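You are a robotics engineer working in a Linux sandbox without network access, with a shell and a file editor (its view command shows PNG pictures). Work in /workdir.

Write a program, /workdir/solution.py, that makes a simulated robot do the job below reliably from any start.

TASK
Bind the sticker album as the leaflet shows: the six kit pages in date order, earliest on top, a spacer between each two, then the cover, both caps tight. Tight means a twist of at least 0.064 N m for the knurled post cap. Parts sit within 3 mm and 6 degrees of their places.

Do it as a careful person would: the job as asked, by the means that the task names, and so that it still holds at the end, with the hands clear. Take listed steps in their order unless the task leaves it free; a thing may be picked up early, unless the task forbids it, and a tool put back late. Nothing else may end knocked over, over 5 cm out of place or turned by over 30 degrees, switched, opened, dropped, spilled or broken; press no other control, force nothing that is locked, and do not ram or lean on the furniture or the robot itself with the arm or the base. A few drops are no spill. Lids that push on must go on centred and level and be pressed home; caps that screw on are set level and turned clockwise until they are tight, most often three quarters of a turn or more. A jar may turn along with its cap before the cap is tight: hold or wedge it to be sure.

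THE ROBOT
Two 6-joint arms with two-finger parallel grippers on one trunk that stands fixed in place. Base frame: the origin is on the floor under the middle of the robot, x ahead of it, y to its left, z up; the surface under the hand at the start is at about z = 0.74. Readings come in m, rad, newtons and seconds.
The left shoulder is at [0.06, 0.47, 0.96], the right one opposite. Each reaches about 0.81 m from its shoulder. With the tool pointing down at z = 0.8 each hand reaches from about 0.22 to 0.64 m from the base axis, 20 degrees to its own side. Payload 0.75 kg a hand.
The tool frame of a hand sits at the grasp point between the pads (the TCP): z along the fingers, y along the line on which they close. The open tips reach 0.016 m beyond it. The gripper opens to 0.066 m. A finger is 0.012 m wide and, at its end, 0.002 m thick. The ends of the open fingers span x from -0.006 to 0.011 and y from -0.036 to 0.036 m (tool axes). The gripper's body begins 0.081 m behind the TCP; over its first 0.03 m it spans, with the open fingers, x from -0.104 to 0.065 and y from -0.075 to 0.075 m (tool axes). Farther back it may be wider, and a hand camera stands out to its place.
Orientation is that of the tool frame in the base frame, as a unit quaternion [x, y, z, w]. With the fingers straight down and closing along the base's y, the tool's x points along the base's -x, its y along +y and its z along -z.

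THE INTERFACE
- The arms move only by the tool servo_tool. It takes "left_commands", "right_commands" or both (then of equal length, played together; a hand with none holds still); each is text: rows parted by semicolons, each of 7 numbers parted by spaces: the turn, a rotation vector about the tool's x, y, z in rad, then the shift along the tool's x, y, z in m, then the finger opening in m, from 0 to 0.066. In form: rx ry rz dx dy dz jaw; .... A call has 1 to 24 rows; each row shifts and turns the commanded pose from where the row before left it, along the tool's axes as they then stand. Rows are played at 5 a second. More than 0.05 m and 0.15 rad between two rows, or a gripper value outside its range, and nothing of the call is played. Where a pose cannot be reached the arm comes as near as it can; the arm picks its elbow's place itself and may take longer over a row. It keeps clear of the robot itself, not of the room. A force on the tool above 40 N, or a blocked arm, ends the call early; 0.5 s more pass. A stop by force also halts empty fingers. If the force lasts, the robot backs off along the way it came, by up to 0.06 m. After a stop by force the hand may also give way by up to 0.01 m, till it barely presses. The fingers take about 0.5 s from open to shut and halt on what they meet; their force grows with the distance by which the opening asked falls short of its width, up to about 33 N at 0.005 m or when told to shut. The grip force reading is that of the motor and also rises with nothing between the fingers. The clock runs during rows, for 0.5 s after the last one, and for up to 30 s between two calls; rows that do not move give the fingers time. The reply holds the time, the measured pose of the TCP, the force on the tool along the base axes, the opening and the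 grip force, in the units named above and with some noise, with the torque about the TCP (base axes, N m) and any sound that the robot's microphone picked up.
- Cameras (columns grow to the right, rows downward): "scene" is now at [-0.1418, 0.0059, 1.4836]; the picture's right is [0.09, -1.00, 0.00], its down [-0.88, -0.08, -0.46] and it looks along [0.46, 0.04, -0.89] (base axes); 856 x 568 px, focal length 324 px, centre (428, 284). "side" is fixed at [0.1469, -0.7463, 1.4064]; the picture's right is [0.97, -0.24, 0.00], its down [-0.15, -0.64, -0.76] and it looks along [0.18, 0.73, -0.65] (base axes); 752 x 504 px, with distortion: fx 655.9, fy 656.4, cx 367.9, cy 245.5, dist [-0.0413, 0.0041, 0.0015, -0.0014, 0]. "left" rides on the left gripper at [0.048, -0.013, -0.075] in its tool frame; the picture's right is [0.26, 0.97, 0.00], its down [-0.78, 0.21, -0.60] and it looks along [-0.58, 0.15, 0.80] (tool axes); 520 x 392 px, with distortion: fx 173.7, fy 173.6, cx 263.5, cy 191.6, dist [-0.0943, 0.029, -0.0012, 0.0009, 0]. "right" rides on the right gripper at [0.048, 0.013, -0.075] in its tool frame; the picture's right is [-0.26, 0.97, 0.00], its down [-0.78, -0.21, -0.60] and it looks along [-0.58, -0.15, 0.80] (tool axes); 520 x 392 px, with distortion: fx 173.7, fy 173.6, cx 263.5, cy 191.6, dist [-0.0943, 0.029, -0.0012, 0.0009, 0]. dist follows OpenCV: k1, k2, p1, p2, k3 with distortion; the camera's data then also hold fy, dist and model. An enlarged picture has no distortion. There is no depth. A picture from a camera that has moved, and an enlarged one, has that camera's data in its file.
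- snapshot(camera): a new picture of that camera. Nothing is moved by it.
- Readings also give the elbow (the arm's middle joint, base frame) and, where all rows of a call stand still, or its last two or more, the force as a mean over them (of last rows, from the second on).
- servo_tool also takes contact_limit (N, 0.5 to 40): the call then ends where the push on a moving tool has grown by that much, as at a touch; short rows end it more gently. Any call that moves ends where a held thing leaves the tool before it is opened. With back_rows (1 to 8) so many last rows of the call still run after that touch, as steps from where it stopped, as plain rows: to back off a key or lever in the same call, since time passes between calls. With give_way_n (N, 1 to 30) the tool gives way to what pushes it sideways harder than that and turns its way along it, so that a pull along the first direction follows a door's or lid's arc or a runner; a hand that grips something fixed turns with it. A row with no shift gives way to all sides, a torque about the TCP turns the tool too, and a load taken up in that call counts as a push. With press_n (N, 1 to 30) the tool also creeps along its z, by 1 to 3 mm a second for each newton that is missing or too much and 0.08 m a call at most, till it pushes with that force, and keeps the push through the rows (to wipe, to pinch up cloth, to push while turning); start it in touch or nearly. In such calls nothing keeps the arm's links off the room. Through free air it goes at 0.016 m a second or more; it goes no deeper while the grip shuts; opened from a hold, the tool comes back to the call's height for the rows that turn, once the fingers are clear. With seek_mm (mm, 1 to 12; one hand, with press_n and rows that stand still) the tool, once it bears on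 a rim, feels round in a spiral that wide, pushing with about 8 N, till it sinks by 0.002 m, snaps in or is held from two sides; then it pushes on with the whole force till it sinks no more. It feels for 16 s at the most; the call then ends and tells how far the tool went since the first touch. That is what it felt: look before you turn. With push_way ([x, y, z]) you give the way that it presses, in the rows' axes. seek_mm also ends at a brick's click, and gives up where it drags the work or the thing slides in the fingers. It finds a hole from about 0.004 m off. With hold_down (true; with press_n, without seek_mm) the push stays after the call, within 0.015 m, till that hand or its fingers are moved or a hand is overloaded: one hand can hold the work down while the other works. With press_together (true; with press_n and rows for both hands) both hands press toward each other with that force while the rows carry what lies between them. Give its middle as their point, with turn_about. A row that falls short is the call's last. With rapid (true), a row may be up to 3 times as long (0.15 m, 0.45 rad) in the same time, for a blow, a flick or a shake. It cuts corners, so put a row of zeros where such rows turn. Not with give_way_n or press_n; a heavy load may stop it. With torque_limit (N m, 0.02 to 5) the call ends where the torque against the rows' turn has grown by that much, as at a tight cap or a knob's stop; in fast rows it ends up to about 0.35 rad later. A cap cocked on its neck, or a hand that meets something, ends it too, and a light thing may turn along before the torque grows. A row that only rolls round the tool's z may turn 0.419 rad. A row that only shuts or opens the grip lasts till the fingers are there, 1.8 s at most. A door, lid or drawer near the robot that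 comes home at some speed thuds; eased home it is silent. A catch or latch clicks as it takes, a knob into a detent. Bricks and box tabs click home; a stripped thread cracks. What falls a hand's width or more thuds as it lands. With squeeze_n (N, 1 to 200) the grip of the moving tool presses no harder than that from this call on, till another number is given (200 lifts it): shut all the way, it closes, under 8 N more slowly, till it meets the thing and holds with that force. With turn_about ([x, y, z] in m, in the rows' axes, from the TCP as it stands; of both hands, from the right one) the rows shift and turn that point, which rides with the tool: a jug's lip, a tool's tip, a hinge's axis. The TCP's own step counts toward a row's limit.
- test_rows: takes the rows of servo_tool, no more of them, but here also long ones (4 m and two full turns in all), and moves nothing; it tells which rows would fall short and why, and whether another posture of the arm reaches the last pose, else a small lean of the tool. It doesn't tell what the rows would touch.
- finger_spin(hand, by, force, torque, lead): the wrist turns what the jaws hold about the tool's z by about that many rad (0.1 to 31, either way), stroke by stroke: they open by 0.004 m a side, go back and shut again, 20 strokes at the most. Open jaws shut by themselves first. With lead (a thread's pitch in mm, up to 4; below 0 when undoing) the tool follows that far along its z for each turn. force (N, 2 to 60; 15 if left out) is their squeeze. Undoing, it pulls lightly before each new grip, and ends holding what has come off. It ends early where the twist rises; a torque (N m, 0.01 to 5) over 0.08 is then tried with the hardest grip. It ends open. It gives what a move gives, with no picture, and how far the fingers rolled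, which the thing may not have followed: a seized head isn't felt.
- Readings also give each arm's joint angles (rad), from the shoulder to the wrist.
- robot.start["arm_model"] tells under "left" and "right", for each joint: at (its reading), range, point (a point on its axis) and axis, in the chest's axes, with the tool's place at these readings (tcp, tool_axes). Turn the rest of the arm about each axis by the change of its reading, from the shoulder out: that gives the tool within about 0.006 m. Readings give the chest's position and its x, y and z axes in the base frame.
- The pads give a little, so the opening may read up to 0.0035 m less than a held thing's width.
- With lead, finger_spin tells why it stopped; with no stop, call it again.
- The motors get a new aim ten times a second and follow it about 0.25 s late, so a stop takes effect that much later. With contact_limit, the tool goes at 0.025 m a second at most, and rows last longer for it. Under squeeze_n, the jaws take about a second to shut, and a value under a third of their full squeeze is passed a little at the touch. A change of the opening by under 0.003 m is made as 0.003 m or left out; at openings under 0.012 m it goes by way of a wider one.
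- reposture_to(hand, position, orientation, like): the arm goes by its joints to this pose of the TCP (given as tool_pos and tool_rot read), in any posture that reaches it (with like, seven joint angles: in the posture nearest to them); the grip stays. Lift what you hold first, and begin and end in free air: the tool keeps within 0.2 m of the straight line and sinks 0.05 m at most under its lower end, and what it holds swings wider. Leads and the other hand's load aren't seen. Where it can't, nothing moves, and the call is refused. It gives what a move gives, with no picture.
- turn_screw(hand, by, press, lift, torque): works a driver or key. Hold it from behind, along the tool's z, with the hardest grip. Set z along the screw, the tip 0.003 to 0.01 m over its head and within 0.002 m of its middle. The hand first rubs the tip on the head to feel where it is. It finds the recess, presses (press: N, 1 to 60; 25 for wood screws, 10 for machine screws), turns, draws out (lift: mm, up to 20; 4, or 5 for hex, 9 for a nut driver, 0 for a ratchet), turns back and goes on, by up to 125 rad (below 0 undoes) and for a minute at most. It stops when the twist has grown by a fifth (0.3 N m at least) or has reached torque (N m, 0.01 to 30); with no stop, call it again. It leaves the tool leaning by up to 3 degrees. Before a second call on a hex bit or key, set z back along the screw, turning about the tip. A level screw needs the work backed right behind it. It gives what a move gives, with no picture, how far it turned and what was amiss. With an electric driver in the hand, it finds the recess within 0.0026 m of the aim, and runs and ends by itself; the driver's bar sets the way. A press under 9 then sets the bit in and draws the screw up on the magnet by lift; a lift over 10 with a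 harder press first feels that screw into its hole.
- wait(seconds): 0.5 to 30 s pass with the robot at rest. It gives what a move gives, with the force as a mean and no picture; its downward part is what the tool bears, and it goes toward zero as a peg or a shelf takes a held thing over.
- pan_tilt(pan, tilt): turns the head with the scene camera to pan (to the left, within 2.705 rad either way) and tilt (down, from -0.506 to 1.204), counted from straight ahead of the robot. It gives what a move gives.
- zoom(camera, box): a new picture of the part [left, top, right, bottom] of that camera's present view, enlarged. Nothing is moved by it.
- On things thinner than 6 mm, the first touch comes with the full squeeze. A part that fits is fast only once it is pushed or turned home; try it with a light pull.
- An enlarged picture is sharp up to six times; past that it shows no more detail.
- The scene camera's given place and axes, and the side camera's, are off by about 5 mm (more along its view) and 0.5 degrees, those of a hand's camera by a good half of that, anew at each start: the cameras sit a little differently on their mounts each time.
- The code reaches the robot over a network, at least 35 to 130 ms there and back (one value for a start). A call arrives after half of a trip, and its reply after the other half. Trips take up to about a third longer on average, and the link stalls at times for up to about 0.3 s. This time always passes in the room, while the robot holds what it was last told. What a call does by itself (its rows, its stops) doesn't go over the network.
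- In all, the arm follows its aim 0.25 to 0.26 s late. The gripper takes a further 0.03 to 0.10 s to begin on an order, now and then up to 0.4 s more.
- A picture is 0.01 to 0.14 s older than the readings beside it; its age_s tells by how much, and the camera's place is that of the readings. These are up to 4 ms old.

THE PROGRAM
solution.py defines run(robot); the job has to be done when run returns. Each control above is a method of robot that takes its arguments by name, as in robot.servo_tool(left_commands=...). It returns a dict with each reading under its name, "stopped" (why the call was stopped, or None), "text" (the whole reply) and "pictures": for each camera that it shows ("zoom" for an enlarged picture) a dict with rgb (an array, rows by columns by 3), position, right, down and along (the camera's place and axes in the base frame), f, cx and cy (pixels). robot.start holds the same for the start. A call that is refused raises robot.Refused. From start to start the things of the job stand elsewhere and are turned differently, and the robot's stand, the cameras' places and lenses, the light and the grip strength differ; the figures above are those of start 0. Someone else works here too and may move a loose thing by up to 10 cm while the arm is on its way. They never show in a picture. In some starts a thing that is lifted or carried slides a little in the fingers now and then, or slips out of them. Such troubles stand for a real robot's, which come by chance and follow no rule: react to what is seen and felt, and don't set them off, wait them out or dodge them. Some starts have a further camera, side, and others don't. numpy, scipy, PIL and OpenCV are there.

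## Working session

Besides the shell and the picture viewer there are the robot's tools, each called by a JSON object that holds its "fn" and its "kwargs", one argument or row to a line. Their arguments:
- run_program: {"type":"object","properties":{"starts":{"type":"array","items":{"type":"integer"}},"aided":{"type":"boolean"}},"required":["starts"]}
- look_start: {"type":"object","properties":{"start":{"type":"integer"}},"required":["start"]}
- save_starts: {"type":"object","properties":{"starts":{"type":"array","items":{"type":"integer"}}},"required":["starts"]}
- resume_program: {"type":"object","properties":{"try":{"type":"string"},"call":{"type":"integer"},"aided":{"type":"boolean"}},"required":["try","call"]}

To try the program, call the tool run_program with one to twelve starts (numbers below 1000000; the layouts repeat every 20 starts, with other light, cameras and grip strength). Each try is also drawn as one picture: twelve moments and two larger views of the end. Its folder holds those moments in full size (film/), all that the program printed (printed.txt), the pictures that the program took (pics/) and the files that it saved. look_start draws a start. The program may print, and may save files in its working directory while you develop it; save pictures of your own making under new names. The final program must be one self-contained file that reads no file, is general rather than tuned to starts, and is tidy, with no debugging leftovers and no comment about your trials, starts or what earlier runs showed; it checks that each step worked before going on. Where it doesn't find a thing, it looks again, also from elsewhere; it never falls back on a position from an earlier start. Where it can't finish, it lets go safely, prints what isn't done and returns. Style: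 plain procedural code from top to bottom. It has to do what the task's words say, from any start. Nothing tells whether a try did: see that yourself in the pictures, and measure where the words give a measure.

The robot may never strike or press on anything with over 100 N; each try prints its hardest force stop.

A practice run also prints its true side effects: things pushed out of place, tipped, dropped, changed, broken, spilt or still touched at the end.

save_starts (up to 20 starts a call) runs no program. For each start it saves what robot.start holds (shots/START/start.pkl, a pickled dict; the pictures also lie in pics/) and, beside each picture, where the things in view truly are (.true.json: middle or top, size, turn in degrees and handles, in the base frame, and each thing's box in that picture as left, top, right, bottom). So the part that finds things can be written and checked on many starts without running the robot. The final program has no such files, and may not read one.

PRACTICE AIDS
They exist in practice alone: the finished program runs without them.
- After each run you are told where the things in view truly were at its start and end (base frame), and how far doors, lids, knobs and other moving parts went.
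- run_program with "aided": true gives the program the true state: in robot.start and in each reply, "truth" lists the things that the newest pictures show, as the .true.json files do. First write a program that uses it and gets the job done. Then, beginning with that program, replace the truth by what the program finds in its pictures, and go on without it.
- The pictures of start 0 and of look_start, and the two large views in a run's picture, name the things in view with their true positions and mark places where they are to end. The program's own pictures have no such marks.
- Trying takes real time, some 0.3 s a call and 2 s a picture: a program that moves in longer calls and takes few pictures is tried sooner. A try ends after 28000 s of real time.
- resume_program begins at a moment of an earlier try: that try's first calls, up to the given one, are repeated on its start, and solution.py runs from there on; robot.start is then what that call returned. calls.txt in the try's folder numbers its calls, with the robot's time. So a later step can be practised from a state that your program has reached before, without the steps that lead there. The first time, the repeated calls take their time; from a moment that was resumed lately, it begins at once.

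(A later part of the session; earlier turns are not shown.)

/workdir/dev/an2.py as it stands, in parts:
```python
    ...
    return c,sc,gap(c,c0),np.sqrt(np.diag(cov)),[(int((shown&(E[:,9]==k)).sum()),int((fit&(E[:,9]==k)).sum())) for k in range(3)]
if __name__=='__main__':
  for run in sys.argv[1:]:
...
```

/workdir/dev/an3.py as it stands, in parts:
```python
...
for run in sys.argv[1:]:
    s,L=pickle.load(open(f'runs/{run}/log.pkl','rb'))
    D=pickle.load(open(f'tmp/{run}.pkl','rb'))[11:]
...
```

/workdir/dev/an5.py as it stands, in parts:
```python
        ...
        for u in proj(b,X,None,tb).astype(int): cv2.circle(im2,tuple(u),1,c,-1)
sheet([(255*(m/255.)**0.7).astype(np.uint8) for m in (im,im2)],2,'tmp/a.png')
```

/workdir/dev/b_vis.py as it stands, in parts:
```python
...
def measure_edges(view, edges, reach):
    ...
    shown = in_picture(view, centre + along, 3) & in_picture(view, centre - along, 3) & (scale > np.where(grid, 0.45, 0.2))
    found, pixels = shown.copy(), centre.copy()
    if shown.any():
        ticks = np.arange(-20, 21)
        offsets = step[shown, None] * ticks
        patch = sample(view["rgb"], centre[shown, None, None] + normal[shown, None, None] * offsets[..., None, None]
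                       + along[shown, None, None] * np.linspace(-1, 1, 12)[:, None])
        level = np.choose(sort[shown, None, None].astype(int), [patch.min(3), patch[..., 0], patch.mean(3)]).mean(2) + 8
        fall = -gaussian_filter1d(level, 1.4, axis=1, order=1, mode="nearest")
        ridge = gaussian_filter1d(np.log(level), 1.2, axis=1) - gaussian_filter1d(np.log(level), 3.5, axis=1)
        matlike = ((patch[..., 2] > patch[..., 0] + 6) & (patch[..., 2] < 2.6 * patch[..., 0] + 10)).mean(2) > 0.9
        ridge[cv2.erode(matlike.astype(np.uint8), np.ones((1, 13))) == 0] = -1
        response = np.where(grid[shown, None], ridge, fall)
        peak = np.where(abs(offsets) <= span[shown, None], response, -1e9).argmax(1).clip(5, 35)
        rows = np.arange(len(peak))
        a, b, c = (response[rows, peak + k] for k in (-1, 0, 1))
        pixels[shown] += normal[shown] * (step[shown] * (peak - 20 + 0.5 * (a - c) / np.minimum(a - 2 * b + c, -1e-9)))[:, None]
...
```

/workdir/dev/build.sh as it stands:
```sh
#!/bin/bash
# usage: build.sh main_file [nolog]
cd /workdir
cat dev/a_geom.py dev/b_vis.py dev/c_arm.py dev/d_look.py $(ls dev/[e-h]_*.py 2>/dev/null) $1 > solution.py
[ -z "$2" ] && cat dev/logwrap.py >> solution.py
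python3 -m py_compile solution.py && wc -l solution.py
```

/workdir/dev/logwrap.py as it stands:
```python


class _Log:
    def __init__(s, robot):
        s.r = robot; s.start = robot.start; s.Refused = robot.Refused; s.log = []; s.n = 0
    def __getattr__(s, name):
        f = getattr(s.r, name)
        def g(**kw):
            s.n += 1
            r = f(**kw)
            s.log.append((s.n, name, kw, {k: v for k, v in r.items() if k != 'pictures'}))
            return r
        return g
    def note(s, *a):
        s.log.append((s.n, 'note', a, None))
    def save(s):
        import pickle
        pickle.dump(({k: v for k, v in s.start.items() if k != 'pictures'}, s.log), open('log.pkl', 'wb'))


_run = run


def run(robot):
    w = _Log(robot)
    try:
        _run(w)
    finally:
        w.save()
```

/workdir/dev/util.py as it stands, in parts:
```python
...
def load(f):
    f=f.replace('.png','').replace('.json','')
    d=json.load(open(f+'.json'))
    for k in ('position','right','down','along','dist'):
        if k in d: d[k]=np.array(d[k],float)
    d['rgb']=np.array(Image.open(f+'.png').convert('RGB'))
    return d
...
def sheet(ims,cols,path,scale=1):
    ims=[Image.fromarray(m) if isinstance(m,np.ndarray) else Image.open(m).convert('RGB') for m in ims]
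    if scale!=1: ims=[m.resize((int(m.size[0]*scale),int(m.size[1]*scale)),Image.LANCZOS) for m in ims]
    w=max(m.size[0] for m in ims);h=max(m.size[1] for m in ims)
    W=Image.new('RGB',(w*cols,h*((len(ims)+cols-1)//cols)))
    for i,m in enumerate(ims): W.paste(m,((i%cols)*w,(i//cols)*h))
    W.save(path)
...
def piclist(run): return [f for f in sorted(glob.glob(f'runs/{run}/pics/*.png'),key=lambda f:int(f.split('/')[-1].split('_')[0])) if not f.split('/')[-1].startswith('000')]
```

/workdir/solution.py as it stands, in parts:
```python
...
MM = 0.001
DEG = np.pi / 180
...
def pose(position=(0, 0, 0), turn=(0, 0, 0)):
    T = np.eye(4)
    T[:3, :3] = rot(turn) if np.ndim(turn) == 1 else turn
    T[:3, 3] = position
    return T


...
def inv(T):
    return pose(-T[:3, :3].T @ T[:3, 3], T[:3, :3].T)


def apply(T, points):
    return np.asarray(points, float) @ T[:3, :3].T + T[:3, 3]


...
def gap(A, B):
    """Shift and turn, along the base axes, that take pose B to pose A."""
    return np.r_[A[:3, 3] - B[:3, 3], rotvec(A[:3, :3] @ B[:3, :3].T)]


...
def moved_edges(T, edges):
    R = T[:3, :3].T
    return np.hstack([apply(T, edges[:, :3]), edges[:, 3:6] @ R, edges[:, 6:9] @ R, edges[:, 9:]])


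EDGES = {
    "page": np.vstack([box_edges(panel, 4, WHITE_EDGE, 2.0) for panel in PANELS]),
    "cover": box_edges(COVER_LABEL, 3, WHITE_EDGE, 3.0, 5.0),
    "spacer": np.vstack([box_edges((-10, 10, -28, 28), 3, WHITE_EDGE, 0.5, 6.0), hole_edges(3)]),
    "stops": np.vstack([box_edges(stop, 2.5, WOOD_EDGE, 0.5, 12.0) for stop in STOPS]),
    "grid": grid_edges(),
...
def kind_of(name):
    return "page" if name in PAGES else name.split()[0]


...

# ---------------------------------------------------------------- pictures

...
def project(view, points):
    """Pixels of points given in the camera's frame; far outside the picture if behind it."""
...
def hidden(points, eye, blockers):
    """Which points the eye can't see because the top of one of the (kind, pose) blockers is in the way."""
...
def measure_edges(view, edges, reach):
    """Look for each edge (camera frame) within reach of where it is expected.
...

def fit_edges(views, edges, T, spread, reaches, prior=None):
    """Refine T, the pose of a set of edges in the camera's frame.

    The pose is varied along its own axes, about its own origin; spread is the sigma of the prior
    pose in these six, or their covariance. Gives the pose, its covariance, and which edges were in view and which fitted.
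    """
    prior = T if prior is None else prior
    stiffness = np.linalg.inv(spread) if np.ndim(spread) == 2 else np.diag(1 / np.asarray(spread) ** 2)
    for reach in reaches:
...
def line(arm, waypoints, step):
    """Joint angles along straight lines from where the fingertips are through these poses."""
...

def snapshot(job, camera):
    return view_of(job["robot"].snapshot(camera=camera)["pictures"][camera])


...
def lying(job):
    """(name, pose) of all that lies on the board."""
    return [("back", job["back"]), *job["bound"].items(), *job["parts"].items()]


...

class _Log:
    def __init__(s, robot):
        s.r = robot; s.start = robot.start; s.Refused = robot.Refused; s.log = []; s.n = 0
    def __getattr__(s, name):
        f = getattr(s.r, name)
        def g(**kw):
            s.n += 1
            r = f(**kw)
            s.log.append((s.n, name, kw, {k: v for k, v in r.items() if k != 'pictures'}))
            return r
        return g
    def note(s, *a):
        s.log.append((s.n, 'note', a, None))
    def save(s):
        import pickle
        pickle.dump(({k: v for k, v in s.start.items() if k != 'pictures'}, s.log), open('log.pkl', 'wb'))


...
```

{"fn": "run_program", "kwargs": {
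  "starts": [1],
  "aided": true
}}

```text
start 1: the program ran to its end; ended at 70 s after 81 calls; force stops 0; side effects: none; picture: runs/009_start1/film.png
truly, at the start (base frame, m): green winter kit page middle [0.441, 0.15, 0.759], turned -90.0 degrees; spacer strip middle [0.29, 0.23, 0.758], turned -90.0 degrees; purple moon kit page middle [0.441, -0.29, 0.759], turned -90.0 degrees; spacer strip middle [0.29, 0.14, 0.758], turned -90.0 degrees; orange pumpkin kit page middle [0.441, -0.026, 0.759], turned -90.0 degrees; spacer strip middle [0.29, 0.05, 0.758], turned -90.0 degrees; brown acorn kit page middle [0.441, 0.238, 0.759], turned -90.0 degrees; spacer strip middle [0.29, -0.28, 0.758], turned -90.0 degrees; blue school kit page middle [0.441, -0.378, 0.759], turned -90.0 degrees; spacer strip middle [0.29, -0.37, 0.758], turned -90.0 degrees; red apple kit page middle [0.441, 0.062, 0.759], turned -90.0 degrees; album front cover middle [0.447, -0.202, 0.757], turned -90.0 degrees; knurled post cap middle [0.285, -0.079, 0.756], turned 90.0 degrees; knurled post cap middle [0.285, -0.149, 0.756], turned 90.0 degrees; album back cover middle [0.44, -0.114, 0.769], turned -90.0 degrees; album board middle [0.39, -0.07, 0.748], turned -90.0 degrees
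truly, at the end (base frame, m): green winter kit page middle [0.441, 0.15, 0.759], turned -90.0 degrees; spacer strip middle [0.29, 0.23, 0.758], turned -90.0 degrees; purple moon kit page middle [0.442, -0.113, 0.754], turned -90.0 degrees; spacer strip middle [0.29, 0.14, 0.758], turned -90.0 degrees; orange pumpkin kit page middle [0.441, -0.026, 0.759], turned -90.0 degrees; spacer strip middle [0.29, 0.05, 0.758], turned -90.0 degrees; brown acorn kit page middle [0.441, 0.238, 0.759], turned -90.0 degrees; spacer strip middle [0.29, -0.28, 0.758], turned -90.0 degrees; blue school kit page middle [0.441, -0.378, 0.759], turned -90.0 degrees; spacer strip middle [0.51, -0.109, 0.765], turned -90.0 degrees; red apple kit page middle [0.441, 0.062, 0.759], turned -90.0 degrees; album front cover middle [0.447, -0.202, 0.757], turned -90.0 degrees; knurled post cap middle [0.285, -0.079, 0.756], turned 90.0 degrees; knurled post cap middle [0.285, -0.149, 0.756], turned 90.0 degrees; album back cover middle [0.441, -0.113, 0.769], turned -90.0 degrees; album board middle [0.39, -0.07, 0.748], turned -90.0 degrees
7  0.7]
   centre [ 434.5 -113.9  764.1] [-2.1 -1.4  0.3]
   TRUE purple moon kit page [0.441, -0.114, 0.754] -90.0 0 [0.752, 0.756]
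  look right False [(103, 77), (12, 12), (131, 67)] moved [ 0.3  0.  -0.6  0.   0.  -0.1] sd [0.09 0.08 0.06 0.02 0.08 0.02]
spacer 0 cost 0.10616225311332389 grip 0.0 6.000000000000086
  look right False [(162, 92), (12, 9), (208, 99)] moved [ 0.5 -0.4  1.5  0.1 -0.1  0.2] sd [0.06 0.07 0.12 0.03 0.04 0.02]
  look right False [(162, 90), (6, 4), (178, 58)] moved [-0.3 -0.1 -0.9 -0.  -0.1 -0.1] sd [0.05 0.05 0.08 0.03 0.03 0.03]
   part 31 0.78 [-0.5 -0.1  0.8  0.9 -2.7  0.7]
   hover [-1.9  1.   0.8  0.7 -0.3 -0.5]
   down [-0.1  3.7  2.5  0.8 -0.7  0.1]
  look right False [(162, 86), (7, 0), (160, 57)] moved [-0.7 -0.  -0.6 -0.1  0.2 -0.2] sd [0.05 0.05 0.07 0.03 0.03 0.03]
width 0.0557
  look right False [(125, 63), (13, 8), (188, 84)] moved [ 0.9 -0.1 -0.6 -0.   0.   0.2] sd [0.07 0.09 0.13 0.03 0.04 0.03]
   in hand 14 0.35 [ 1.3  1.5  0.4  0.2  7.6 -0.1]
   centre [ 283.8 -369.2  812.8] [1.3 6.4 0.6]
  look right False [(41, 37), (11, 8), (69, 41)] moved [-1.3 -0.5  1.  -0.  -0.3 -0.2] sd [0.16 0.13 0.1  0.06 0.17 0.03]
   in hand 8 0.20 [ 3.4 -1.8 -3.2  1.4  1.2  1.5]
   centre [ 513.4 -121.8  813.3] [1.8 1.  1.1]
   settled [ 0.2 -0.   1.1  0.4 -0.3  0.1]
  look right False [(39, 32), (8, 8), (61, 34)] moved [ 1.3  1.   1.4  0.1 -0.3 -0. ] sd [0.1  0.11 0.1  0.05 0.16 0.03]
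   in hand 5 0.12 [ 1.5 -0.6 -1.5 -0.8 -0.2 -1.3]
   centre [ 515.1 -118.5  793.2] [-0.4 -0.6 -1.5]
   TRUE album back cover [0.44, -0.114, 0.769] -90.0 0 [0.749, 0.789]
   lowered [-0.7  1.3 -0.5 -0.2  0.1  0.2]
   force [0.4 1.  6.7]
   TRUE album back cover [0.44, -0.114, 0.769] -90.0 0 [0.749, 0.789]
   lowered [ 0.5  2.1  6.9  0.2 -0.2 -0. ]
   force [-1.3  0.1  7.4]
   TRUE album back cover [0.441, -0.113, 0.77] -90.0 1 [0.749, 0.79]
   lowered [ 2.7  1.7  9.6  0.5 -0.6  0.1]
   force [-1.8 -0.5  8.7]
   TRUE album back cover [0.441, -0.113, 0.769] -90.0 0 [0.749, 0.789]
   lowered [ 0.6 -0.3  0.7 -0.  -0.2  0.3]
   force [1.4 0.6 1.5]
   TRUE album back cover [0.441, -0.113, 0.769] -90.0 0 [0.749, 0.789]
  look right False [(40, 33), (5, 3), (41, 25)] moved [-0.2 -0.1 -0.7 -0.1 -0.1 -0. ] sd [0.04 0.1  0.08 0.04 0.15 0.03]
   in hand 6 0.15 [ 2.4 -0.3 -0.2  5.  -1.3 -4.7]
   centre [ 514.9 -119.7  758. ] [ 4.8 -1.5 -4.7]
  look right False [(44, 37), (11, 7), (71, 42)] moved [-0.3  0.2 -0.5 -0.1 -0.1  0. ] sd [0.14 0.12 0.09 0.05 0.16 0.03]
```

```bash
cd /workdir && head -52 runs/009_start1/printed.txt | cut -c1-170; python3 -c "
import sys; sys.path.insert(0,'dev'); import util
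L=util.piclist('009_start1'); print([f.split('/')[-1] for f in L])
"
```

```text
left tips 18 [ 6.34 -1.55 15.43] [ 0.12  0.02 -0.11]
right tips 18 [ 4.62  0.14 15.12] [-0.04  0.   -0.17]
   cover [ 512.3 -206.8  757. ] [-0.  -0.  -0.1]
   spacer 0 [ 282.6 -373.5  757. ] [-0.  -0.  -0.4]
   spacer 1 [285.6 136.4 757. ] [ 0.  -0.  -0.3]
   spacer 2 [285.1  46.4 757. ] [ -0.   -0.  179.7]
   spacer 3 [286.2 226.4 757. ] [ 0.  -0.  -0.2]
   spacer 4 [ 283.1 -283.5  757. ] [-0.  -0.  -0.3]
   orange [513.5 -30.9 757. ] [ 0.  -0.  -0.4]
   red [514.  57. 757.] [-0.  -0.  -0.3]
   brown [515.1 232.9 757. ] [-0.   0.  -0.4]
   green [514.6 144.9 757. ] [ 0.  -0.  -0.4]
   blue [ 511.4 -383.   757. ] [-0.  -0.  -0.3]
   purple [ 512.  -294.9  757. ] [-0.  -0.  -0.3]
purple cost 0.0044444444444444444 grip -0.07 8.999999999999984
  look right True [(132, 122), (20, 17), (52, 27)] moved [-3.8 -1.7  0.3 -0.8 -1.2 -2.6] sd [0.1  0.06 0.05 0.03 0.09 0.02]
  look right False [(127, 93), (14, 2), (48, 18)] moved [-0.7  0.1 -0.5 -0.1 -0.  -0. ] sd [0.04 0.04 0.04 0.03 0.07 0.02]
   part 44 0.92 [-0.  -0.2  0.2 -0.3  0.  -0.1]
   hover [ 1.3  2.7  6.   0.5 -0.5 -0.1]
   down [ 3.9  2.1  6.5  0.8 -0.7  0. ]
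  look right False [(121, 81), (12, 0), (46, 14)] moved [-0.   0.3  0.1  0.1  0.1 -0. ] sd [0.03 0.04 0.05 0.04 0.07 0.03]
width 0.0554
  look right False [(82, 75), (20, 19), (20, 7)] moved [ 0.3  0.1 -0.9 -0.   0.   0.1] sd [0.11 0.1  0.05 0.04 0.1  0.02]
   in hand 47 1.00 [ 0.6  1.3  1.3  0.1 -0.5 -0.2]
   centre [ 438.2 -291.1  817. ] [ 0.9 -1.3 -0.9]
   TRUE purple moon kit page [0.445, -0.287, 0.818] -90.0 2 [0.813, 0.823]
  look right False [(114, 92), (0, 0), (100, 54)] moved [-1.3 -1.6  0.3 -0.1 -0.1 -0.1] sd [0.1  0.09 0.06 0.02 0.09 0.01]
   in hand 47 1.00 [ 0.  -0.  -0.1 -0.   0.  -0. ]
   centre [ 435.4 -118.2  820.2] [ 0.6 -0.9 -0.4]
   TRUE purple moon kit page [0.442, -0.112, 0.82] -90.0 1 [0.816, 0.824]
   settled [ 1.4  2.   7.1  0.6 -0.6 -0.2]
   settled [1.3 1.8 0.6 0.  0.  0.3]
   settled [ 1.   0.4  0.8  0.1 -0.1 -0.3]
   settled [ 0.  -1.1 -0.4 -0.2  0.1  0.1]
  look right False [(95, 68), (0, 0), (107, 40)] moved [ 0.3  1.9  0.7  0.1 -0.2  0.2] sd [0.07 0.09 0.06 0.03 0.1  0.02]
   in hand 47 1.00 [-0.  0.  0.  0.  0.  0.]
   centre [ 434.5 -117.9  793.8] [-0.1  0.1 -0.1]
   TRUE purple moon kit page [0.44, -0.113, 0.793] -90.0 0 [0.79, 0.795]
   TRUE album back cover [0.44, -0.114, 0.769] -90.0 0 [0.749, 0.789]
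   lowered [-0.4  0.8  0.  -0.1  0.2  0.1]
   force [1.9 1.4 0.8]
   TRUE album back cover [0.44, -0.114, 0.769] -90.0 0 [0.749, 0.789]
right arm stopped: stopped in row 3 (right hand): the held thing left the tool; the commanded pose is now the measured one
   lowered [-0.8 -0.9 -1.  -0.1 -0.1  0.3]
   force [-2.  -2.7  1.8]
   TRUE album back cover [0.44, -0.114, 0.769] -90.0 0 [0.749, 0.789]
   lowered [ 1.8  2.5  5.2  1.  -0.6 -0.1]
   force [-2.1 -1.4  1.4]
   TRUE album back cover [0.44, -0.114, 0.769] -90.0 0 [0.749, 0.789]
   lowered [ 2.5  2.3  5.8  0.8 -0.7 -0. ]
   force [-0.7 -1.7  1.7]
   TRUE album back cover [0.44, -0.114, 0.769] -90.0 0 [0.749, 0.789]
['003_zoom.png', '007_zoom.png', '009_scene.png', '010_zoom.png', '011_zoom.png', '014_right.png', '016_right.png', '018_right.png', '022_right.png', '023_zoom.png', '024_right.png', '026_right.png', '027_zoom.png', '028_right.png', '034_right.png', '035_zoom.png', '036_right.png', '038_right.png', '040_right.png', '042_right.png', '044_right.png', '047_right.png', '048_right.png', '049_zoom.png', '050_right.png', '053_right.png', '056_right.png', '058_right.png', '060_right.png', '064_right.png', '065_zoom.png', '066_right.png', '068_right.png', '069_zoom.png', '071_right.png', '073_right.png', '074_zoom.png', '075_right.png', '076_right.png', '078_right.png', '080_right.png', '083_right.png', '085_right.png', '086_right.png', '087_zoom.png', '088_right.png', '091_right.png']
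```

```bash
cd /workdir
cat > dev/replay.py <<'EOF'
"""replay.py RUN pics(comma) [source]: feed a logged run to the code; draw the last fit on the given pictures."""
import sys,pickle,glob,os,io,contextlib; sys.path.insert(0,'/workdir/dev'); os.chdir('/workdir')
import util, numpy as np, cv2
class End(BaseException): pass
class Fake:
    class Refused(Exception): pass
    def __init__(s,run,last=10**9):
        s.start,L=pickle.load(open(f'runs/{run}/log.pkl','rb')); s.L=[e for e in L if e[1]!='note']; s.i=0; s.last=last
        s.start['pictures']={n:util.load(f'runs/{run}/pics/000_{n}.png') for n in ('left','right','scene')}
        fs=util.piclist(run); s.files={}
        for e in s.L:
            if e[1] in('snapshot','zoom') and fs: s.files[e[0]]=fs.pop(0)
        s.num=0
    def note(s,*a): pass
    def __getattr__(s,name):
        def g(**kw):
            j=s.i
            while j<len(s.L) and s.L[j][1]!=name: j+=1
            if j>=len(s.L): raise End()
            if j!=s.i: print('!! skipped',j-s.i,'calls to reach',name)
            e=s.L[j]; s.i=j+1; r=dict(e[3]); r['pictures']={}
            if e[0] in s.files:
                f=s.files[e[0]]; s.num=int(os.path.basename(f).split('_')[0])
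                if s.num>s.last: raise End()
                p=util.load(f); p['num']=s.num; r['pictures']={'zoom' if name=='zoom' else kw['camera']:p}
            return r
        return g
def load_code(src):
    text=open(src).read().split('\n\nclass _Log:')[0]; G={}; exec(compile(text,src,'exec'),G); return G
def replay(run,want,src='solution.py',hook=None,size=760,last=None):
    G=load_code(src); draws={}
    view_of,fit_edges=G['view_of'],G['fit_edges']
    def vo(p): v=view_of(p); v['num']=p.get('num',0); return v
    def fe(views,edges,T,*a,**k):
        out=fit_edges(views,edges,T,*a,**k)
        for v in views:
            if v.get('num') in want:
                k=size/v['rgb'].shape[1]
                if v['num'] not in draws: draws[v['num']]=cv2.resize(v['rgb'].astype(np.uint8),None,fx=k,fy=k,interpolation=cv2.INTER_CUBIC); cv2.putText(draws[v['num']],str(v['num']),(5,20),0,.7,(255,255,0),2)
                im=draws[v['num']]
                for e,s,f in zip(edges,out[2],out[3]):
                    if s:
                        a,b=((G['project'](v,G['apply'](out[0],[e[:3]-e[3:6],e[:3]+e[3:6]]))+.5)*k*16-8).round().astype(int)
                        if abs(np.r_[a,b]).max()<40000: cv2.line(im,tuple(a),tuple(b),(0,255,0) if f else (255,0,0),1,cv2.LINE_AA,4)
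        return out
    G['view_of'],G['fit_edges']=vo,fe
    if hook: hook(G)
    try: G['run'](Fake(run,last or (max(want) if want else 10**9)))
    except End: pass
    return draws
if __name__=='__main__':
    want=[int(x) for x in sys.argv[2].split(',')] if len(sys.argv)>2 and sys.argv[2]!='-' else []
    d=replay(sys.argv[1],want,*sys.argv[3:4])
    if d: util.sheet([d[k] for k in want if k in d],2,'tmp/a.png')
EOF
python3 dev/replay.py 009_start1 16,26,34,35,64,65,73,74 >/dev/null
```

```text
(no output)
```

View /workdir/tmp/a.png

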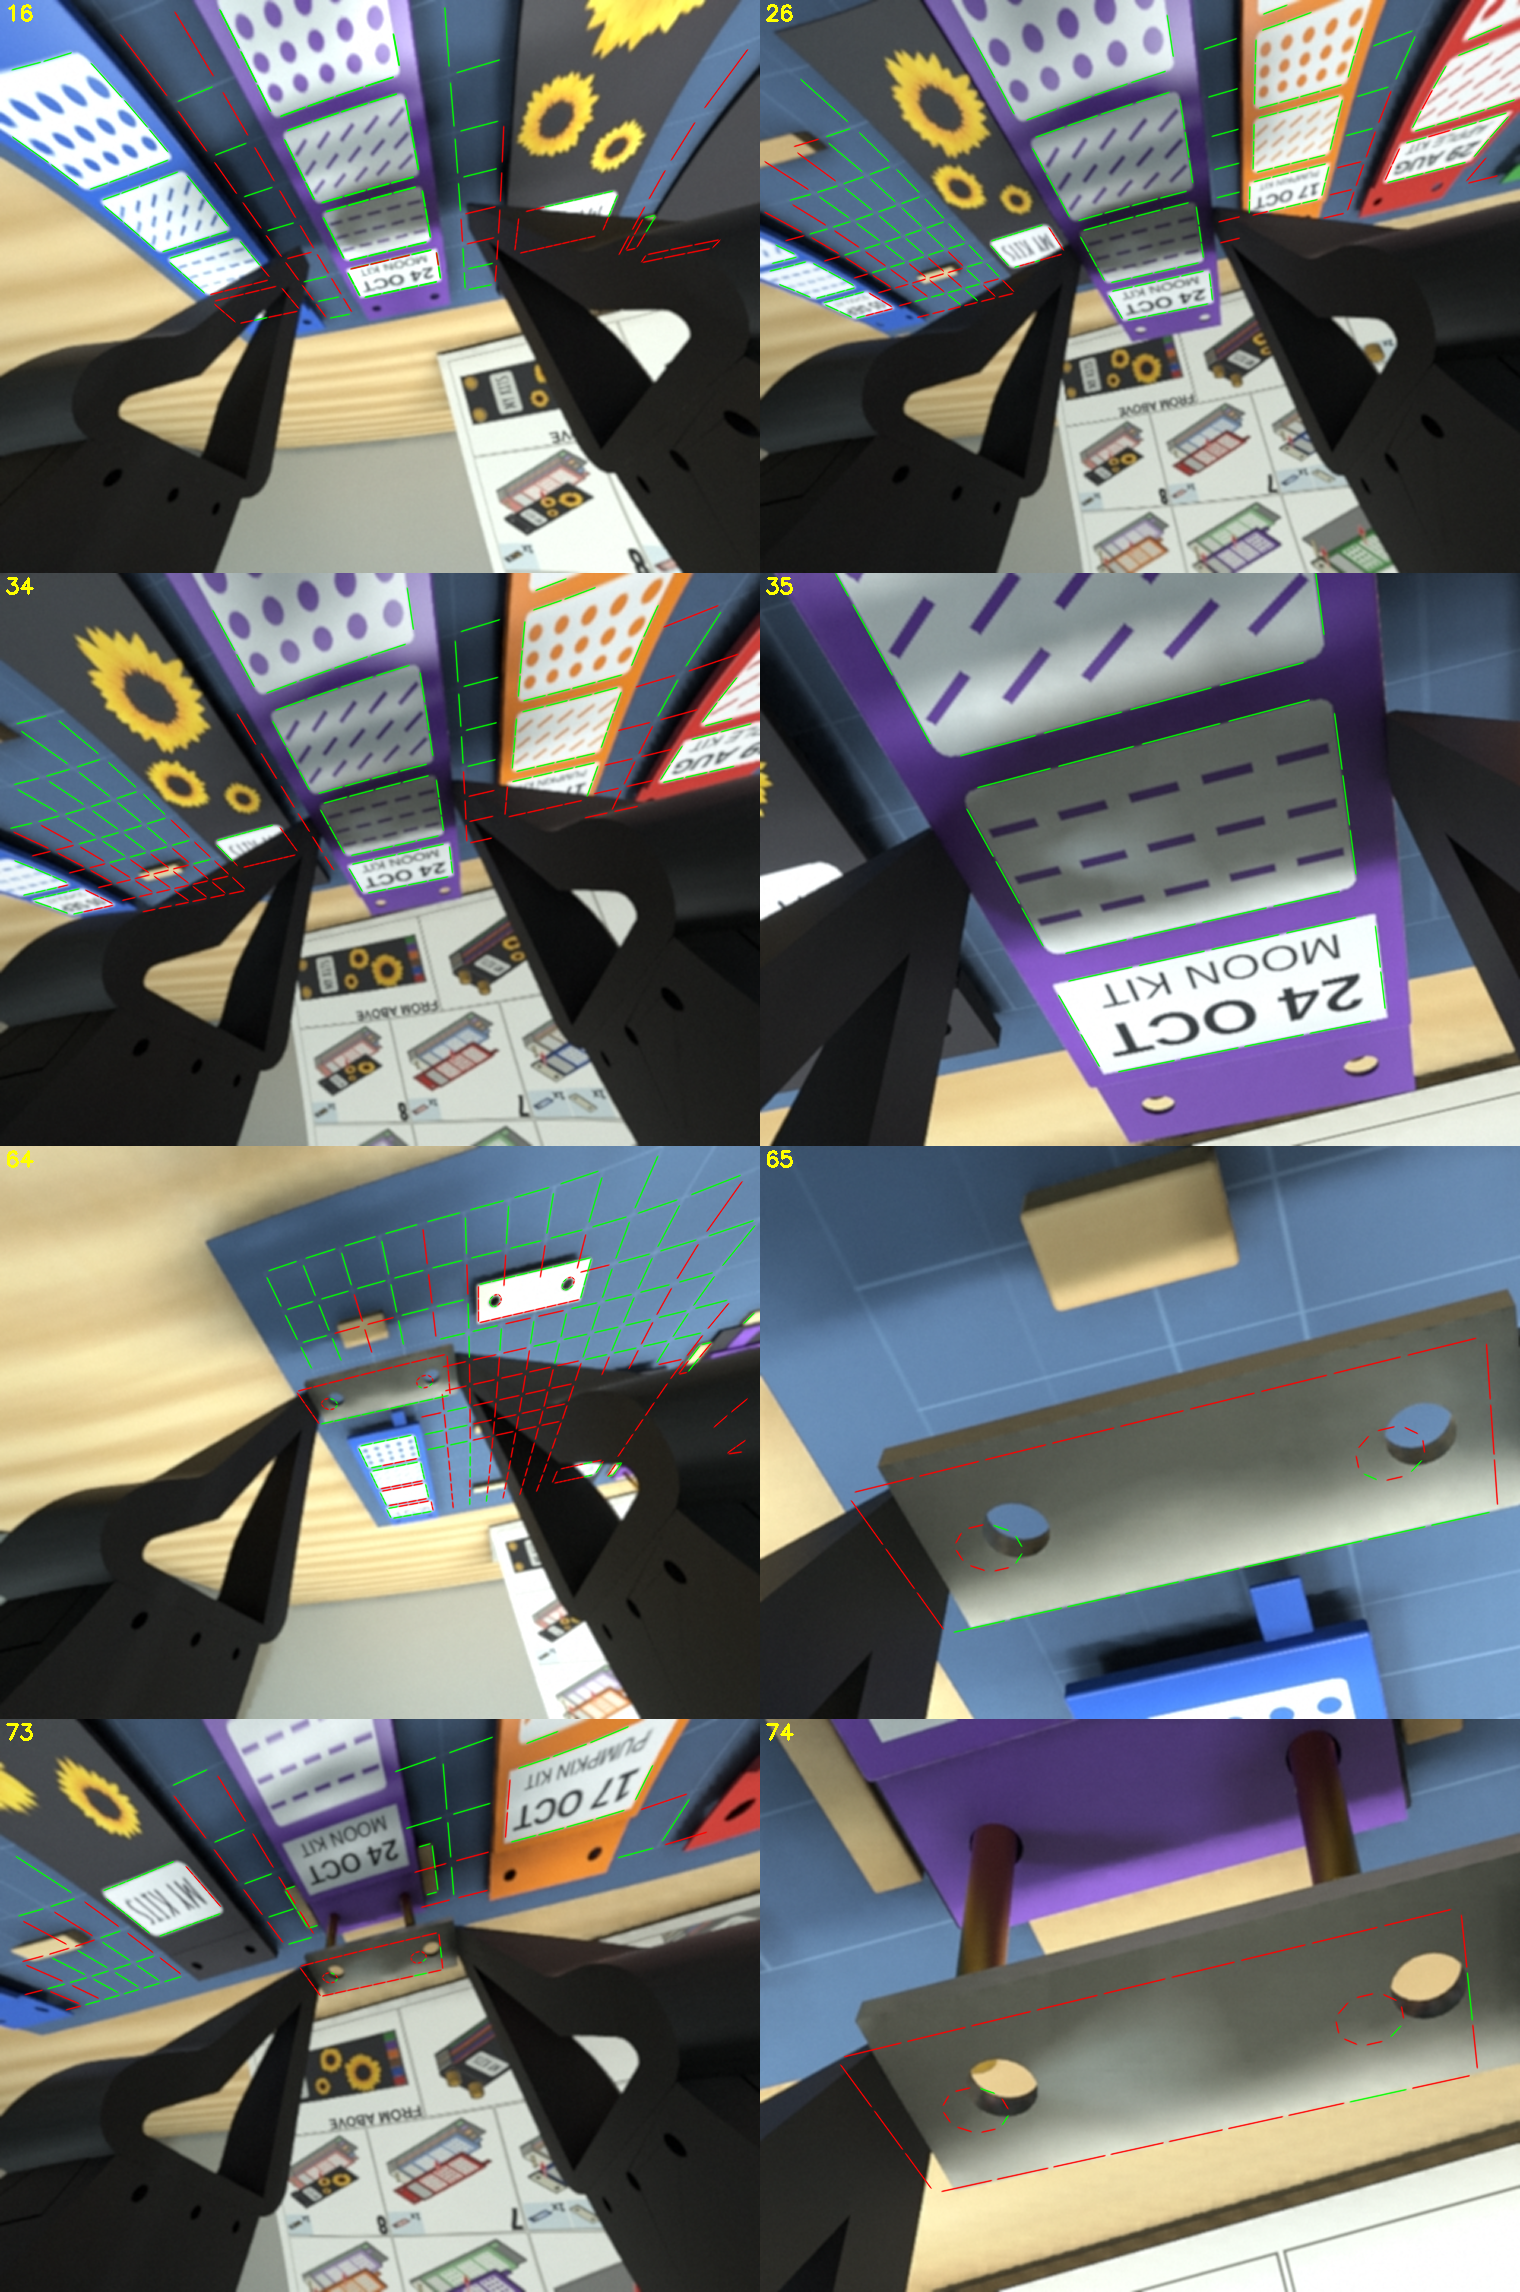

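```bash
cd /workdir && cat > dev/an6.py <<'EOF'
import sys; sys.path.insert(0,'/workdir/dev')
import replay, numpy as np, pickle, copy
states=[]
def hook(G):
    look=G['look']
    def lk(job,arm):
        before=copy.deepcopy({k:v for k,v in job.items() if k not in('robot','views','wide')})
        v,c=look(job,arm); states.append((v,before,arm['name'],c)); return v,c
    G['look']=lk
import io,contextlib
with contextlib.redirect_stdout(io.StringIO()): replay.replay(sys.argv[1],[],hook=hook,src='runs/%s/solution.py'%sys.argv[1])
pickle.dump(states,open('tmp/states_%s.pkl'%sys.argv[1],'wb'))
EOF
python3 dev/an6.py 009_start1; cat > dev/an7.py <<'EOF'
import sys,pickle; sys.path.insert(0,'dev')
import replay; globals().update(replay.load_code('solution.py'))
np.set_printoptions(linewidth=200,suppress=True,precision=2)
S=pickle.load(open('tmp/states_009_start1.pkl','rb'))
j=S[0][1]
for n,T in j['parts'].items(): print(n,(inv(j['board'])@T)[:3,3]*1e3, end=';')
print()
U=np.array([MM]*3+[DEG]*3)
for v,job,name,c in S:
    arm=job['arms'][name=='right']; arm['read']=v['read']@inv(arm['mount'])
    pivot=pose((c@inv(arm['mount'])@arm['tips'])[:3,3])
    bl=[(kind_of(n),T) for n,T in lying(job)]+([(kind_of(arm['held']),c@inv(arm['mount'])@arm['tips']@arm['grip'])] if arm['held'] else [])
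    out=[]
    for mode in('grid','parts','all'):
        E=[]
        if mode!='parts': E+=[moved_edges(job['board'],EDGES['grid'])]
        if mode!='grid': E+=[moved_edges(T,EDGES[kind_of(n)]) for n,T in job['parts'].items()]
        E=np.vstack(E); E=moved_edges(inv(pivot),E[~hidden(E[:,:3],c[:3,3],bl)])
        T,d,sh,ft=fit_edges([v],E,inv(c)@pivot,[.005]*3+[2*DEG]*3,(.002,.0012,.0012,.0012))
        seen=pivot@inv(T)
        out.append('%s %3d/%3d %s'%(mode,ft.sum(),sh.sum(),(gap(seen@inv(arm['mount'])@arm['tips'],arm['read']@arm['tips'])/U).round(1)))
    print(v['num'],' '.join(out))
EOF
python3 dev/an7.py
```

```text
cover [ 128.92 -131.86    8.  ];spacer 0 [ -99.86 -299.91    8.  ];spacer 1 [-99.87 210.     8.  ];spacer 2 [-99.85 120.01   8.  ];spacer 3 [-99.83 299.99   8.  ];spacer 4 [ -99.89 -209.93    8.  ];orange [129.05  44.03   8.  ];red [129.06 131.97   8.  ];brown [129.05 307.83   8.  ];green [129.1  219.85   8.  ];blue [ 129.04 -308.05    8.  ];purple [ 129.09 -220.01    8.  ];
14 grid  26/ 52 [-3.9 -1.   0.6 -1.  -1.3 -2.6] parts 121/132 [-3.7 -1.7  0.3 -0.8 -1.1 -2.6] all 149/184 [-3.8 -1.6  0.3 -0.8 -1.1 -2.6]
16 grid  19/ 48 [-4.8 -0.9 -0.1 -0.9 -1.2 -2.4] parts  93/127 [-4.6 -1.4 -0.4 -0.8 -1.  -2.5] all 111/175 [-4.6 -1.4 -0.4 -0.8 -1.1 -2.5]
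18 grid  15/ 46 [-5.  -0.7  0.3 -0.6 -0.8 -2.4] parts  80/121 [-4.9 -0.9 -0.2 -0.6 -0.9 -2.5] all  96/167 [-4.9 -0.8 -0.2 -0.6 -0.9 -2.5]
22 grid   7/ 21 [-4.5 -1.8 -0.3 -1.  -1.3 -2.5] parts  73/ 82 [-3.9 -1.4 -1.1 -0.9 -0.8 -2.6] all  79/102 [-3.9 -1.4 -1.1 -0.9 -0.9 -2.6]
26 grid  54/100 [-3.1 -2.4 -1.1 -0.9 -1.7 -3.1] parts 101/114 [-2.7 -3.  -0.7 -0.7 -1.2 -3. ] all 145/214 [-3.1 -2.7 -0.9 -0.8 -1.6 -3.1]
34 grid  40/109 [-3.1 -0.7 -0.3 -0.8 -2.1 -2.8] parts  68/ 95 [-2.8 -0.9 -0.1 -0.7 -1.5 -2.8] all 108/204 [-2.9 -0.8 -0.2 -0.8 -1.8 -2.8]
48 grid  32/ 90 [-3.6 -0.6 -0.9 -0.7 -1.5 -2.8] parts  51/ 72 [-3.7 -0.6 -0.8 -0.8 -1.4 -2.8] all  81/163 [-3.7 -0.6 -0.9 -0.7 -1.4 -2.8]
53 grid  71/131 [-3.  -0.8 -1.6 -0.8 -1.8 -3.1] parts  82/103 [-2.6 -1.1 -1.2 -0.7 -1.2 -3. ] all 145/234 [-3.  -0.8 -1.5 -0.7 -1.7 -3. ]
56 grid 100/206 [-4.4 -2.   1.  -0.9 -1.2 -2.3] parts  93/162 [-3.5 -2.2  0.7 -0.8 -0.9 -2.2] all 189/370 [-3.6 -2.3  1.  -0.8 -0.9 -2.2]
58 grid  61/178 [-5.1 -1.1  0.5 -0.6 -1.1 -2.1] parts  83/162 [-4.8 -1.1 -0.2 -0.3 -0.9 -2.1] all 147/340 [-4.8 -1.1  0.  -0.4 -0.9 -2. ]
60 grid  56/159 [-6.  -0.5 -0.4 -0.4 -0.8 -2.1] parts  73/162 [-5.8 -0.5 -0.8 -0.2 -0.6 -2.2] all 138/322 [-5.9 -0.5 -0.5 -0.4 -0.6 -2.1]
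64 grid  84/189 [-4.7 -1.9 -0.9 -0.8 -1.  -2.2] parts  61/125 [-3.7 -2.3 -0.8 -0.7 -0.6 -2. ] all 146/314 [-4.  -2.  -0.9 -0.7 -0.7 -2.1]
68 grid  42/ 68 [-4.  -2.  -0.7 -0.6 -1.6 -3.2] parts  39/ 41 [-3.4 -3.2 -1.3 -0.2 -0.7 -3.1] all  80/109 [-4.6 -2.7 -0.6 -0.4 -2.  -3.2]
73 grid  33/ 61 [-2.8 -0.5  0.9 -0.4 -1.9 -3.1] parts  37/ 39 [-2.5 -1.5  0.5 -0.  -1.  -3. ] all  70/100 [-3.2 -1.2  1.1 -0.2 -2.3 -3. ]
86 grid  25/ 41 [-3.6 -0.6  0.3 -0.3 -1.5 -2.8] parts  38/ 40 [-3.7 -1.2 -0.4 -0.2 -1.2 -2.9] all  60/ 81 [-3.6 -0.2 -0.4 -0.6 -1.6 -3. ]
91 grid  41/ 71 [-3.3 -0.8 -0.6 -0.5 -1.9 -3.1] parts  41/ 43 [-2.7 -1.9 -1.1 -0.2 -0.9 -3.1] all  81/114 [-3.7 -1.5 -0.5 -0.3 -2.1 -3.1]
```

```bash
cd /workdir && cat > dev/an8.py <<'EOF'
import sys,pickle; sys.path.insert(0,'dev')
import replay,util; globals().update(replay.load_code('solution.py'))
from scipy.optimize import least_squares
np.set_printoptions(linewidth=200,suppress=True,precision=3)
S=pickle.load(open('tmp/states_%s.pkl'%sys.argv[1],'rb'))
obs=[]
for v,job,name,c in S:
    arm=job['arms'][name=='right']; arm['read']=v['read']@inv(arm['mount'])
    bl=[(kind_of(n),T) for n,T in lying(job)]+([(kind_of(arm['held']),c@inv(arm['mount'])@arm['tips']@arm['grip'])] if arm['held'] else [])
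    E=np.vstack([moved_edges(job['board'],EDGES['grid'])]+[moved_edges(T,EDGES[kind_of(n)]) for n,T in job['parts'].items() if 'spacer' not in n]); E=E[~hidden(E[:,:3],c[:3,3],bl)]
    Ec=moved_edges(inv(c),E)
    shown,found,px,nm,sg,sc=measure_edges(v,Ec,0.002)
    obs.append((v,Ec[found],px[found],nm[found],sg[found]))
print(v['f'],v['c'],v['dist'])
def res(x,free):
    out=[]
    k=x[:9]*free
    for i,(v,E,px,nm,sg) in enumerate(obs):
        w=dict(v,f=v['f']*(1+k[0]*.01+np.array([0,k[1]*.01])),c=v['c']+k[2:4],dist=np.array(v['dist'])+[k[4]*.01,k[5]*.01,0,0,0])
        T=pose(x[9+6*i:12+6*i]*MM,x[12+6*i:15+6*i]*DEG)
        out.append(((px-project(w,apply(T,E[:,:3])))*nm).sum(1)-k[6]*(E[:,9]==0))
    return np.r_[np.concatenate(out),x[:9]*1e-3]
for free in ([0]*9,[0]*6+[1,0,0],[1,0,0,0,0,0,1,0,0],[1,1,1,1,1,1,1,0,0]):
    r=least_squares(res,np.zeros(9+6*len(obs)),args=(np.array(free),),loss='cauchy',f_scale=.3,max_nfev=25)
    srt=np.concatenate([o[1][:,9] for o in obs]); f=r.fun[:-9]
    print(r.x[:7],'cost %.1f'%r.cost,'mad white %.3f grid %.3f'%(np.median(abs(f[srt==0])),np.median(abs(f[srt==2]))))
    if sum(free)==0:
        im=np.full((392*2,520*2,3),255,np.uint8); P=np.vstack([o[2] for o in obs]); N=np.vstack([o[3] for o in obs])
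        for p,n,m,s in zip(P,N,f,srt):
            if abs(m)<1.5: cv2.line(im,tuple((p*2).astype(int)),tuple((p*2+n*m*20).astype(int)),(255,0,0) if s==0 else (0,0,255)); cv2.circle(im,tuple((p*2).astype(int)),1,(0,0,0))
        util.sheet([im[:560]],1,'tmp/a.png')
EOF
python3 dev/an8.py 009_start1
```

```text
[173.7 173.6] [263.  191.1] [-0.094  0.029 -0.001  0.001  0.   ]
[0. 0. 0. 0. 0. 0. 0.] cost 41.7 mad white 0.200 grid 0.131
[0.    0.    0.    0.    0.    0.    0.251] cost 28.0 mad white 0.109 grid 0.144
[-0.101 -0.    -0.    -0.     0.     0.     0.252] cost 27.9 mad white 0.111 grid 0.142
[ 1.209  0.299  0.348  1.698 -0.156  0.144  0.257] cost 25.9 mad white 0.098 grid 0.133
```

```bash
cd /workdir && python3 - <<'EOF'
s=open('dev/b_vis.py').read()
s=s.replace('''fall = -gaussian_filter1d(level, 1.4, axis=1, order=1, mode="nearest")''','''fall = -gaussian_filter1d((level / 255) ** 2.2, 1.4, axis=1, order=1, mode="nearest")''')
open('dev/b_vis.py','w').write(s)
EOF
dev/build.sh dev/exp5.py; python3 dev/an8.py 009_start1; python3 dev/an7.py | tail -16
```

```text
935 solution.py
[173.7 173.6] [263.  191.1] [-0.094  0.029 -0.001  0.001  0.   ]
[0. 0. 0. 0. 0. 0. 0.] cost 38.0 mad white 0.165 grid 0.148
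[ 0.     0.     0.     0.     0.     0.    -0.154] cost 33.1 mad white 0.139 grid 0.147
[ 0.057  0.     0.    -0.     0.     0.    -0.154] cost 33.1 mad white 0.140 grid 0.150
[ 1.443  0.339  0.291  1.66  -0.203  0.183 -0.153] cost 30.8 mad white 0.127 grid 0.135
14 grid  26/ 52 [-3.9 -1.   0.6 -1.  -1.3 -2.6] parts 127/132 [-4.3 -1.6  0.5 -0.9 -1.5 -2.6] all 152/184 [-4.2 -1.5  0.5 -0.9 -1.5 -2.6]
16 grid  19/ 48 [-4.8 -0.9 -0.1 -0.9 -1.2 -2.4] parts  93/127 [-4.8 -1.3 -0.2 -0.9 -1.2 -2.4] all 111/175 [-4.8 -1.2 -0.2 -0.9 -1.2 -2.4]
18 grid  15/ 46 [-5.  -0.7  0.3 -0.6 -0.8 -2.4] parts  76/121 [-4.9 -0.8 -0.2 -0.8 -1.2 -2.4] all  91/167 [-4.9 -0.8 -0.1 -0.7 -1.1 -2.4]
22 grid   7/ 21 [-4.5 -1.8 -0.3 -1.  -1.3 -2.5] parts  70/ 82 [-4.9 -1.5 -0.7 -0.9 -1.6 -2.5] all  76/102 [-4.9 -1.5 -0.7 -0.9 -1.5 -2.6]
26 grid  54/100 [-3.1 -2.4 -1.1 -0.9 -1.7 -3.1] parts 102/114 [-3.7 -3.  -0.8 -0.7 -2.  -3.1] all 160/214 [-3.5 -3.  -0.8 -0.7 -1.9 -3.1]
34 grid  40/109 [-3.1 -0.7 -0.3 -0.8 -2.1 -2.8] parts  71/ 95 [-3.2 -1.1 -0.1 -0.7 -1.9 -2.8] all 114/204 [-3.2 -1.  -0.2 -0.7 -2.  -2.8]
48 grid  32/ 90 [-3.6 -0.6 -0.9 -0.7 -1.5 -2.8] parts  52/ 72 [-4.1 -0.9 -0.6 -0.6 -1.6 -2.8] all  84/162 [-4.  -0.9 -0.7 -0.6 -1.6 -2.8]
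53 grid  71/131 [-3.  -0.8 -1.6 -0.8 -1.8 -3.1] parts  84/103 [-3.5 -1.1 -1.3 -0.7 -1.9 -3.1] all 156/234 [-3.4 -1.1 -1.4 -0.7 -1.9 -3. ]
56 grid 100/206 [-4.4 -2.   1.  -0.9 -1.2 -2.3] parts 134/162 [-4.  -1.9  1.1 -0.9 -1.  -2.2] all 236/370 [-4.  -1.9  1.1 -0.9 -1.  -2.2]
58 grid  61/178 [-5.1 -1.1  0.5 -0.6 -1.1 -2.1] parts 118/162 [-5.1 -1.   0.4 -0.5 -0.9 -2. ] all 181/340 [-5.1 -1.   0.4 -0.5 -0.9 -2. ]
60 grid  56/159 [-6.  -0.5 -0.4 -0.4 -0.8 -2.1] parts 102/162 [-6.  -0.4 -0.4 -0.4 -0.7 -2. ] all 159/322 [-6.  -0.4 -0.4 -0.4 -0.7 -2. ]
64 grid  84/189 [-4.7 -1.9 -0.9 -0.8 -1.  -2.2] parts  86/125 [-4.6 -1.6 -1.1 -0.8 -0.9 -2.3] all 169/314 [-4.6 -1.7 -1.  -0.8 -0.9 -2.3]
68 grid  42/ 68 [-4.  -2.  -0.7 -0.6 -1.6 -3.2] parts  39/ 41 [-5.8 -1.9  0.4 -0.7 -3.2 -3.3] all  83/109 [-4.7 -2.2 -0.2 -0.6 -2.1 -3.2]
73 grid  33/ 61 [-2.8 -0.5  0.9 -0.4 -1.9 -3.1] parts  38/ 39 [-4.  -0.5  1.9 -0.5 -3.4 -3.1] all  73/100 [-3.2 -0.7  1.4 -0.3 -2.3 -3.1]
86 grid  25/ 41 [-3.6 -0.6  0.3 -0.3 -1.5 -2.8] parts  39/ 41 [-3.7 -0.5  0.3 -0.5 -2.6 -3. ] all  64/ 82 [-3.7 -0.6  0.2 -0.4 -2.2 -2.9]
91 grid  41/ 71 [-3.3 -0.8 -0.6 -0.5 -1.9 -3.1] parts  41/ 44 [-4.7 -0.7  0.3 -0.7 -3.3 -3.2] all  87/115 [-3.9 -0.9 -0.2 -0.5 -2.3 -3.2]
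```

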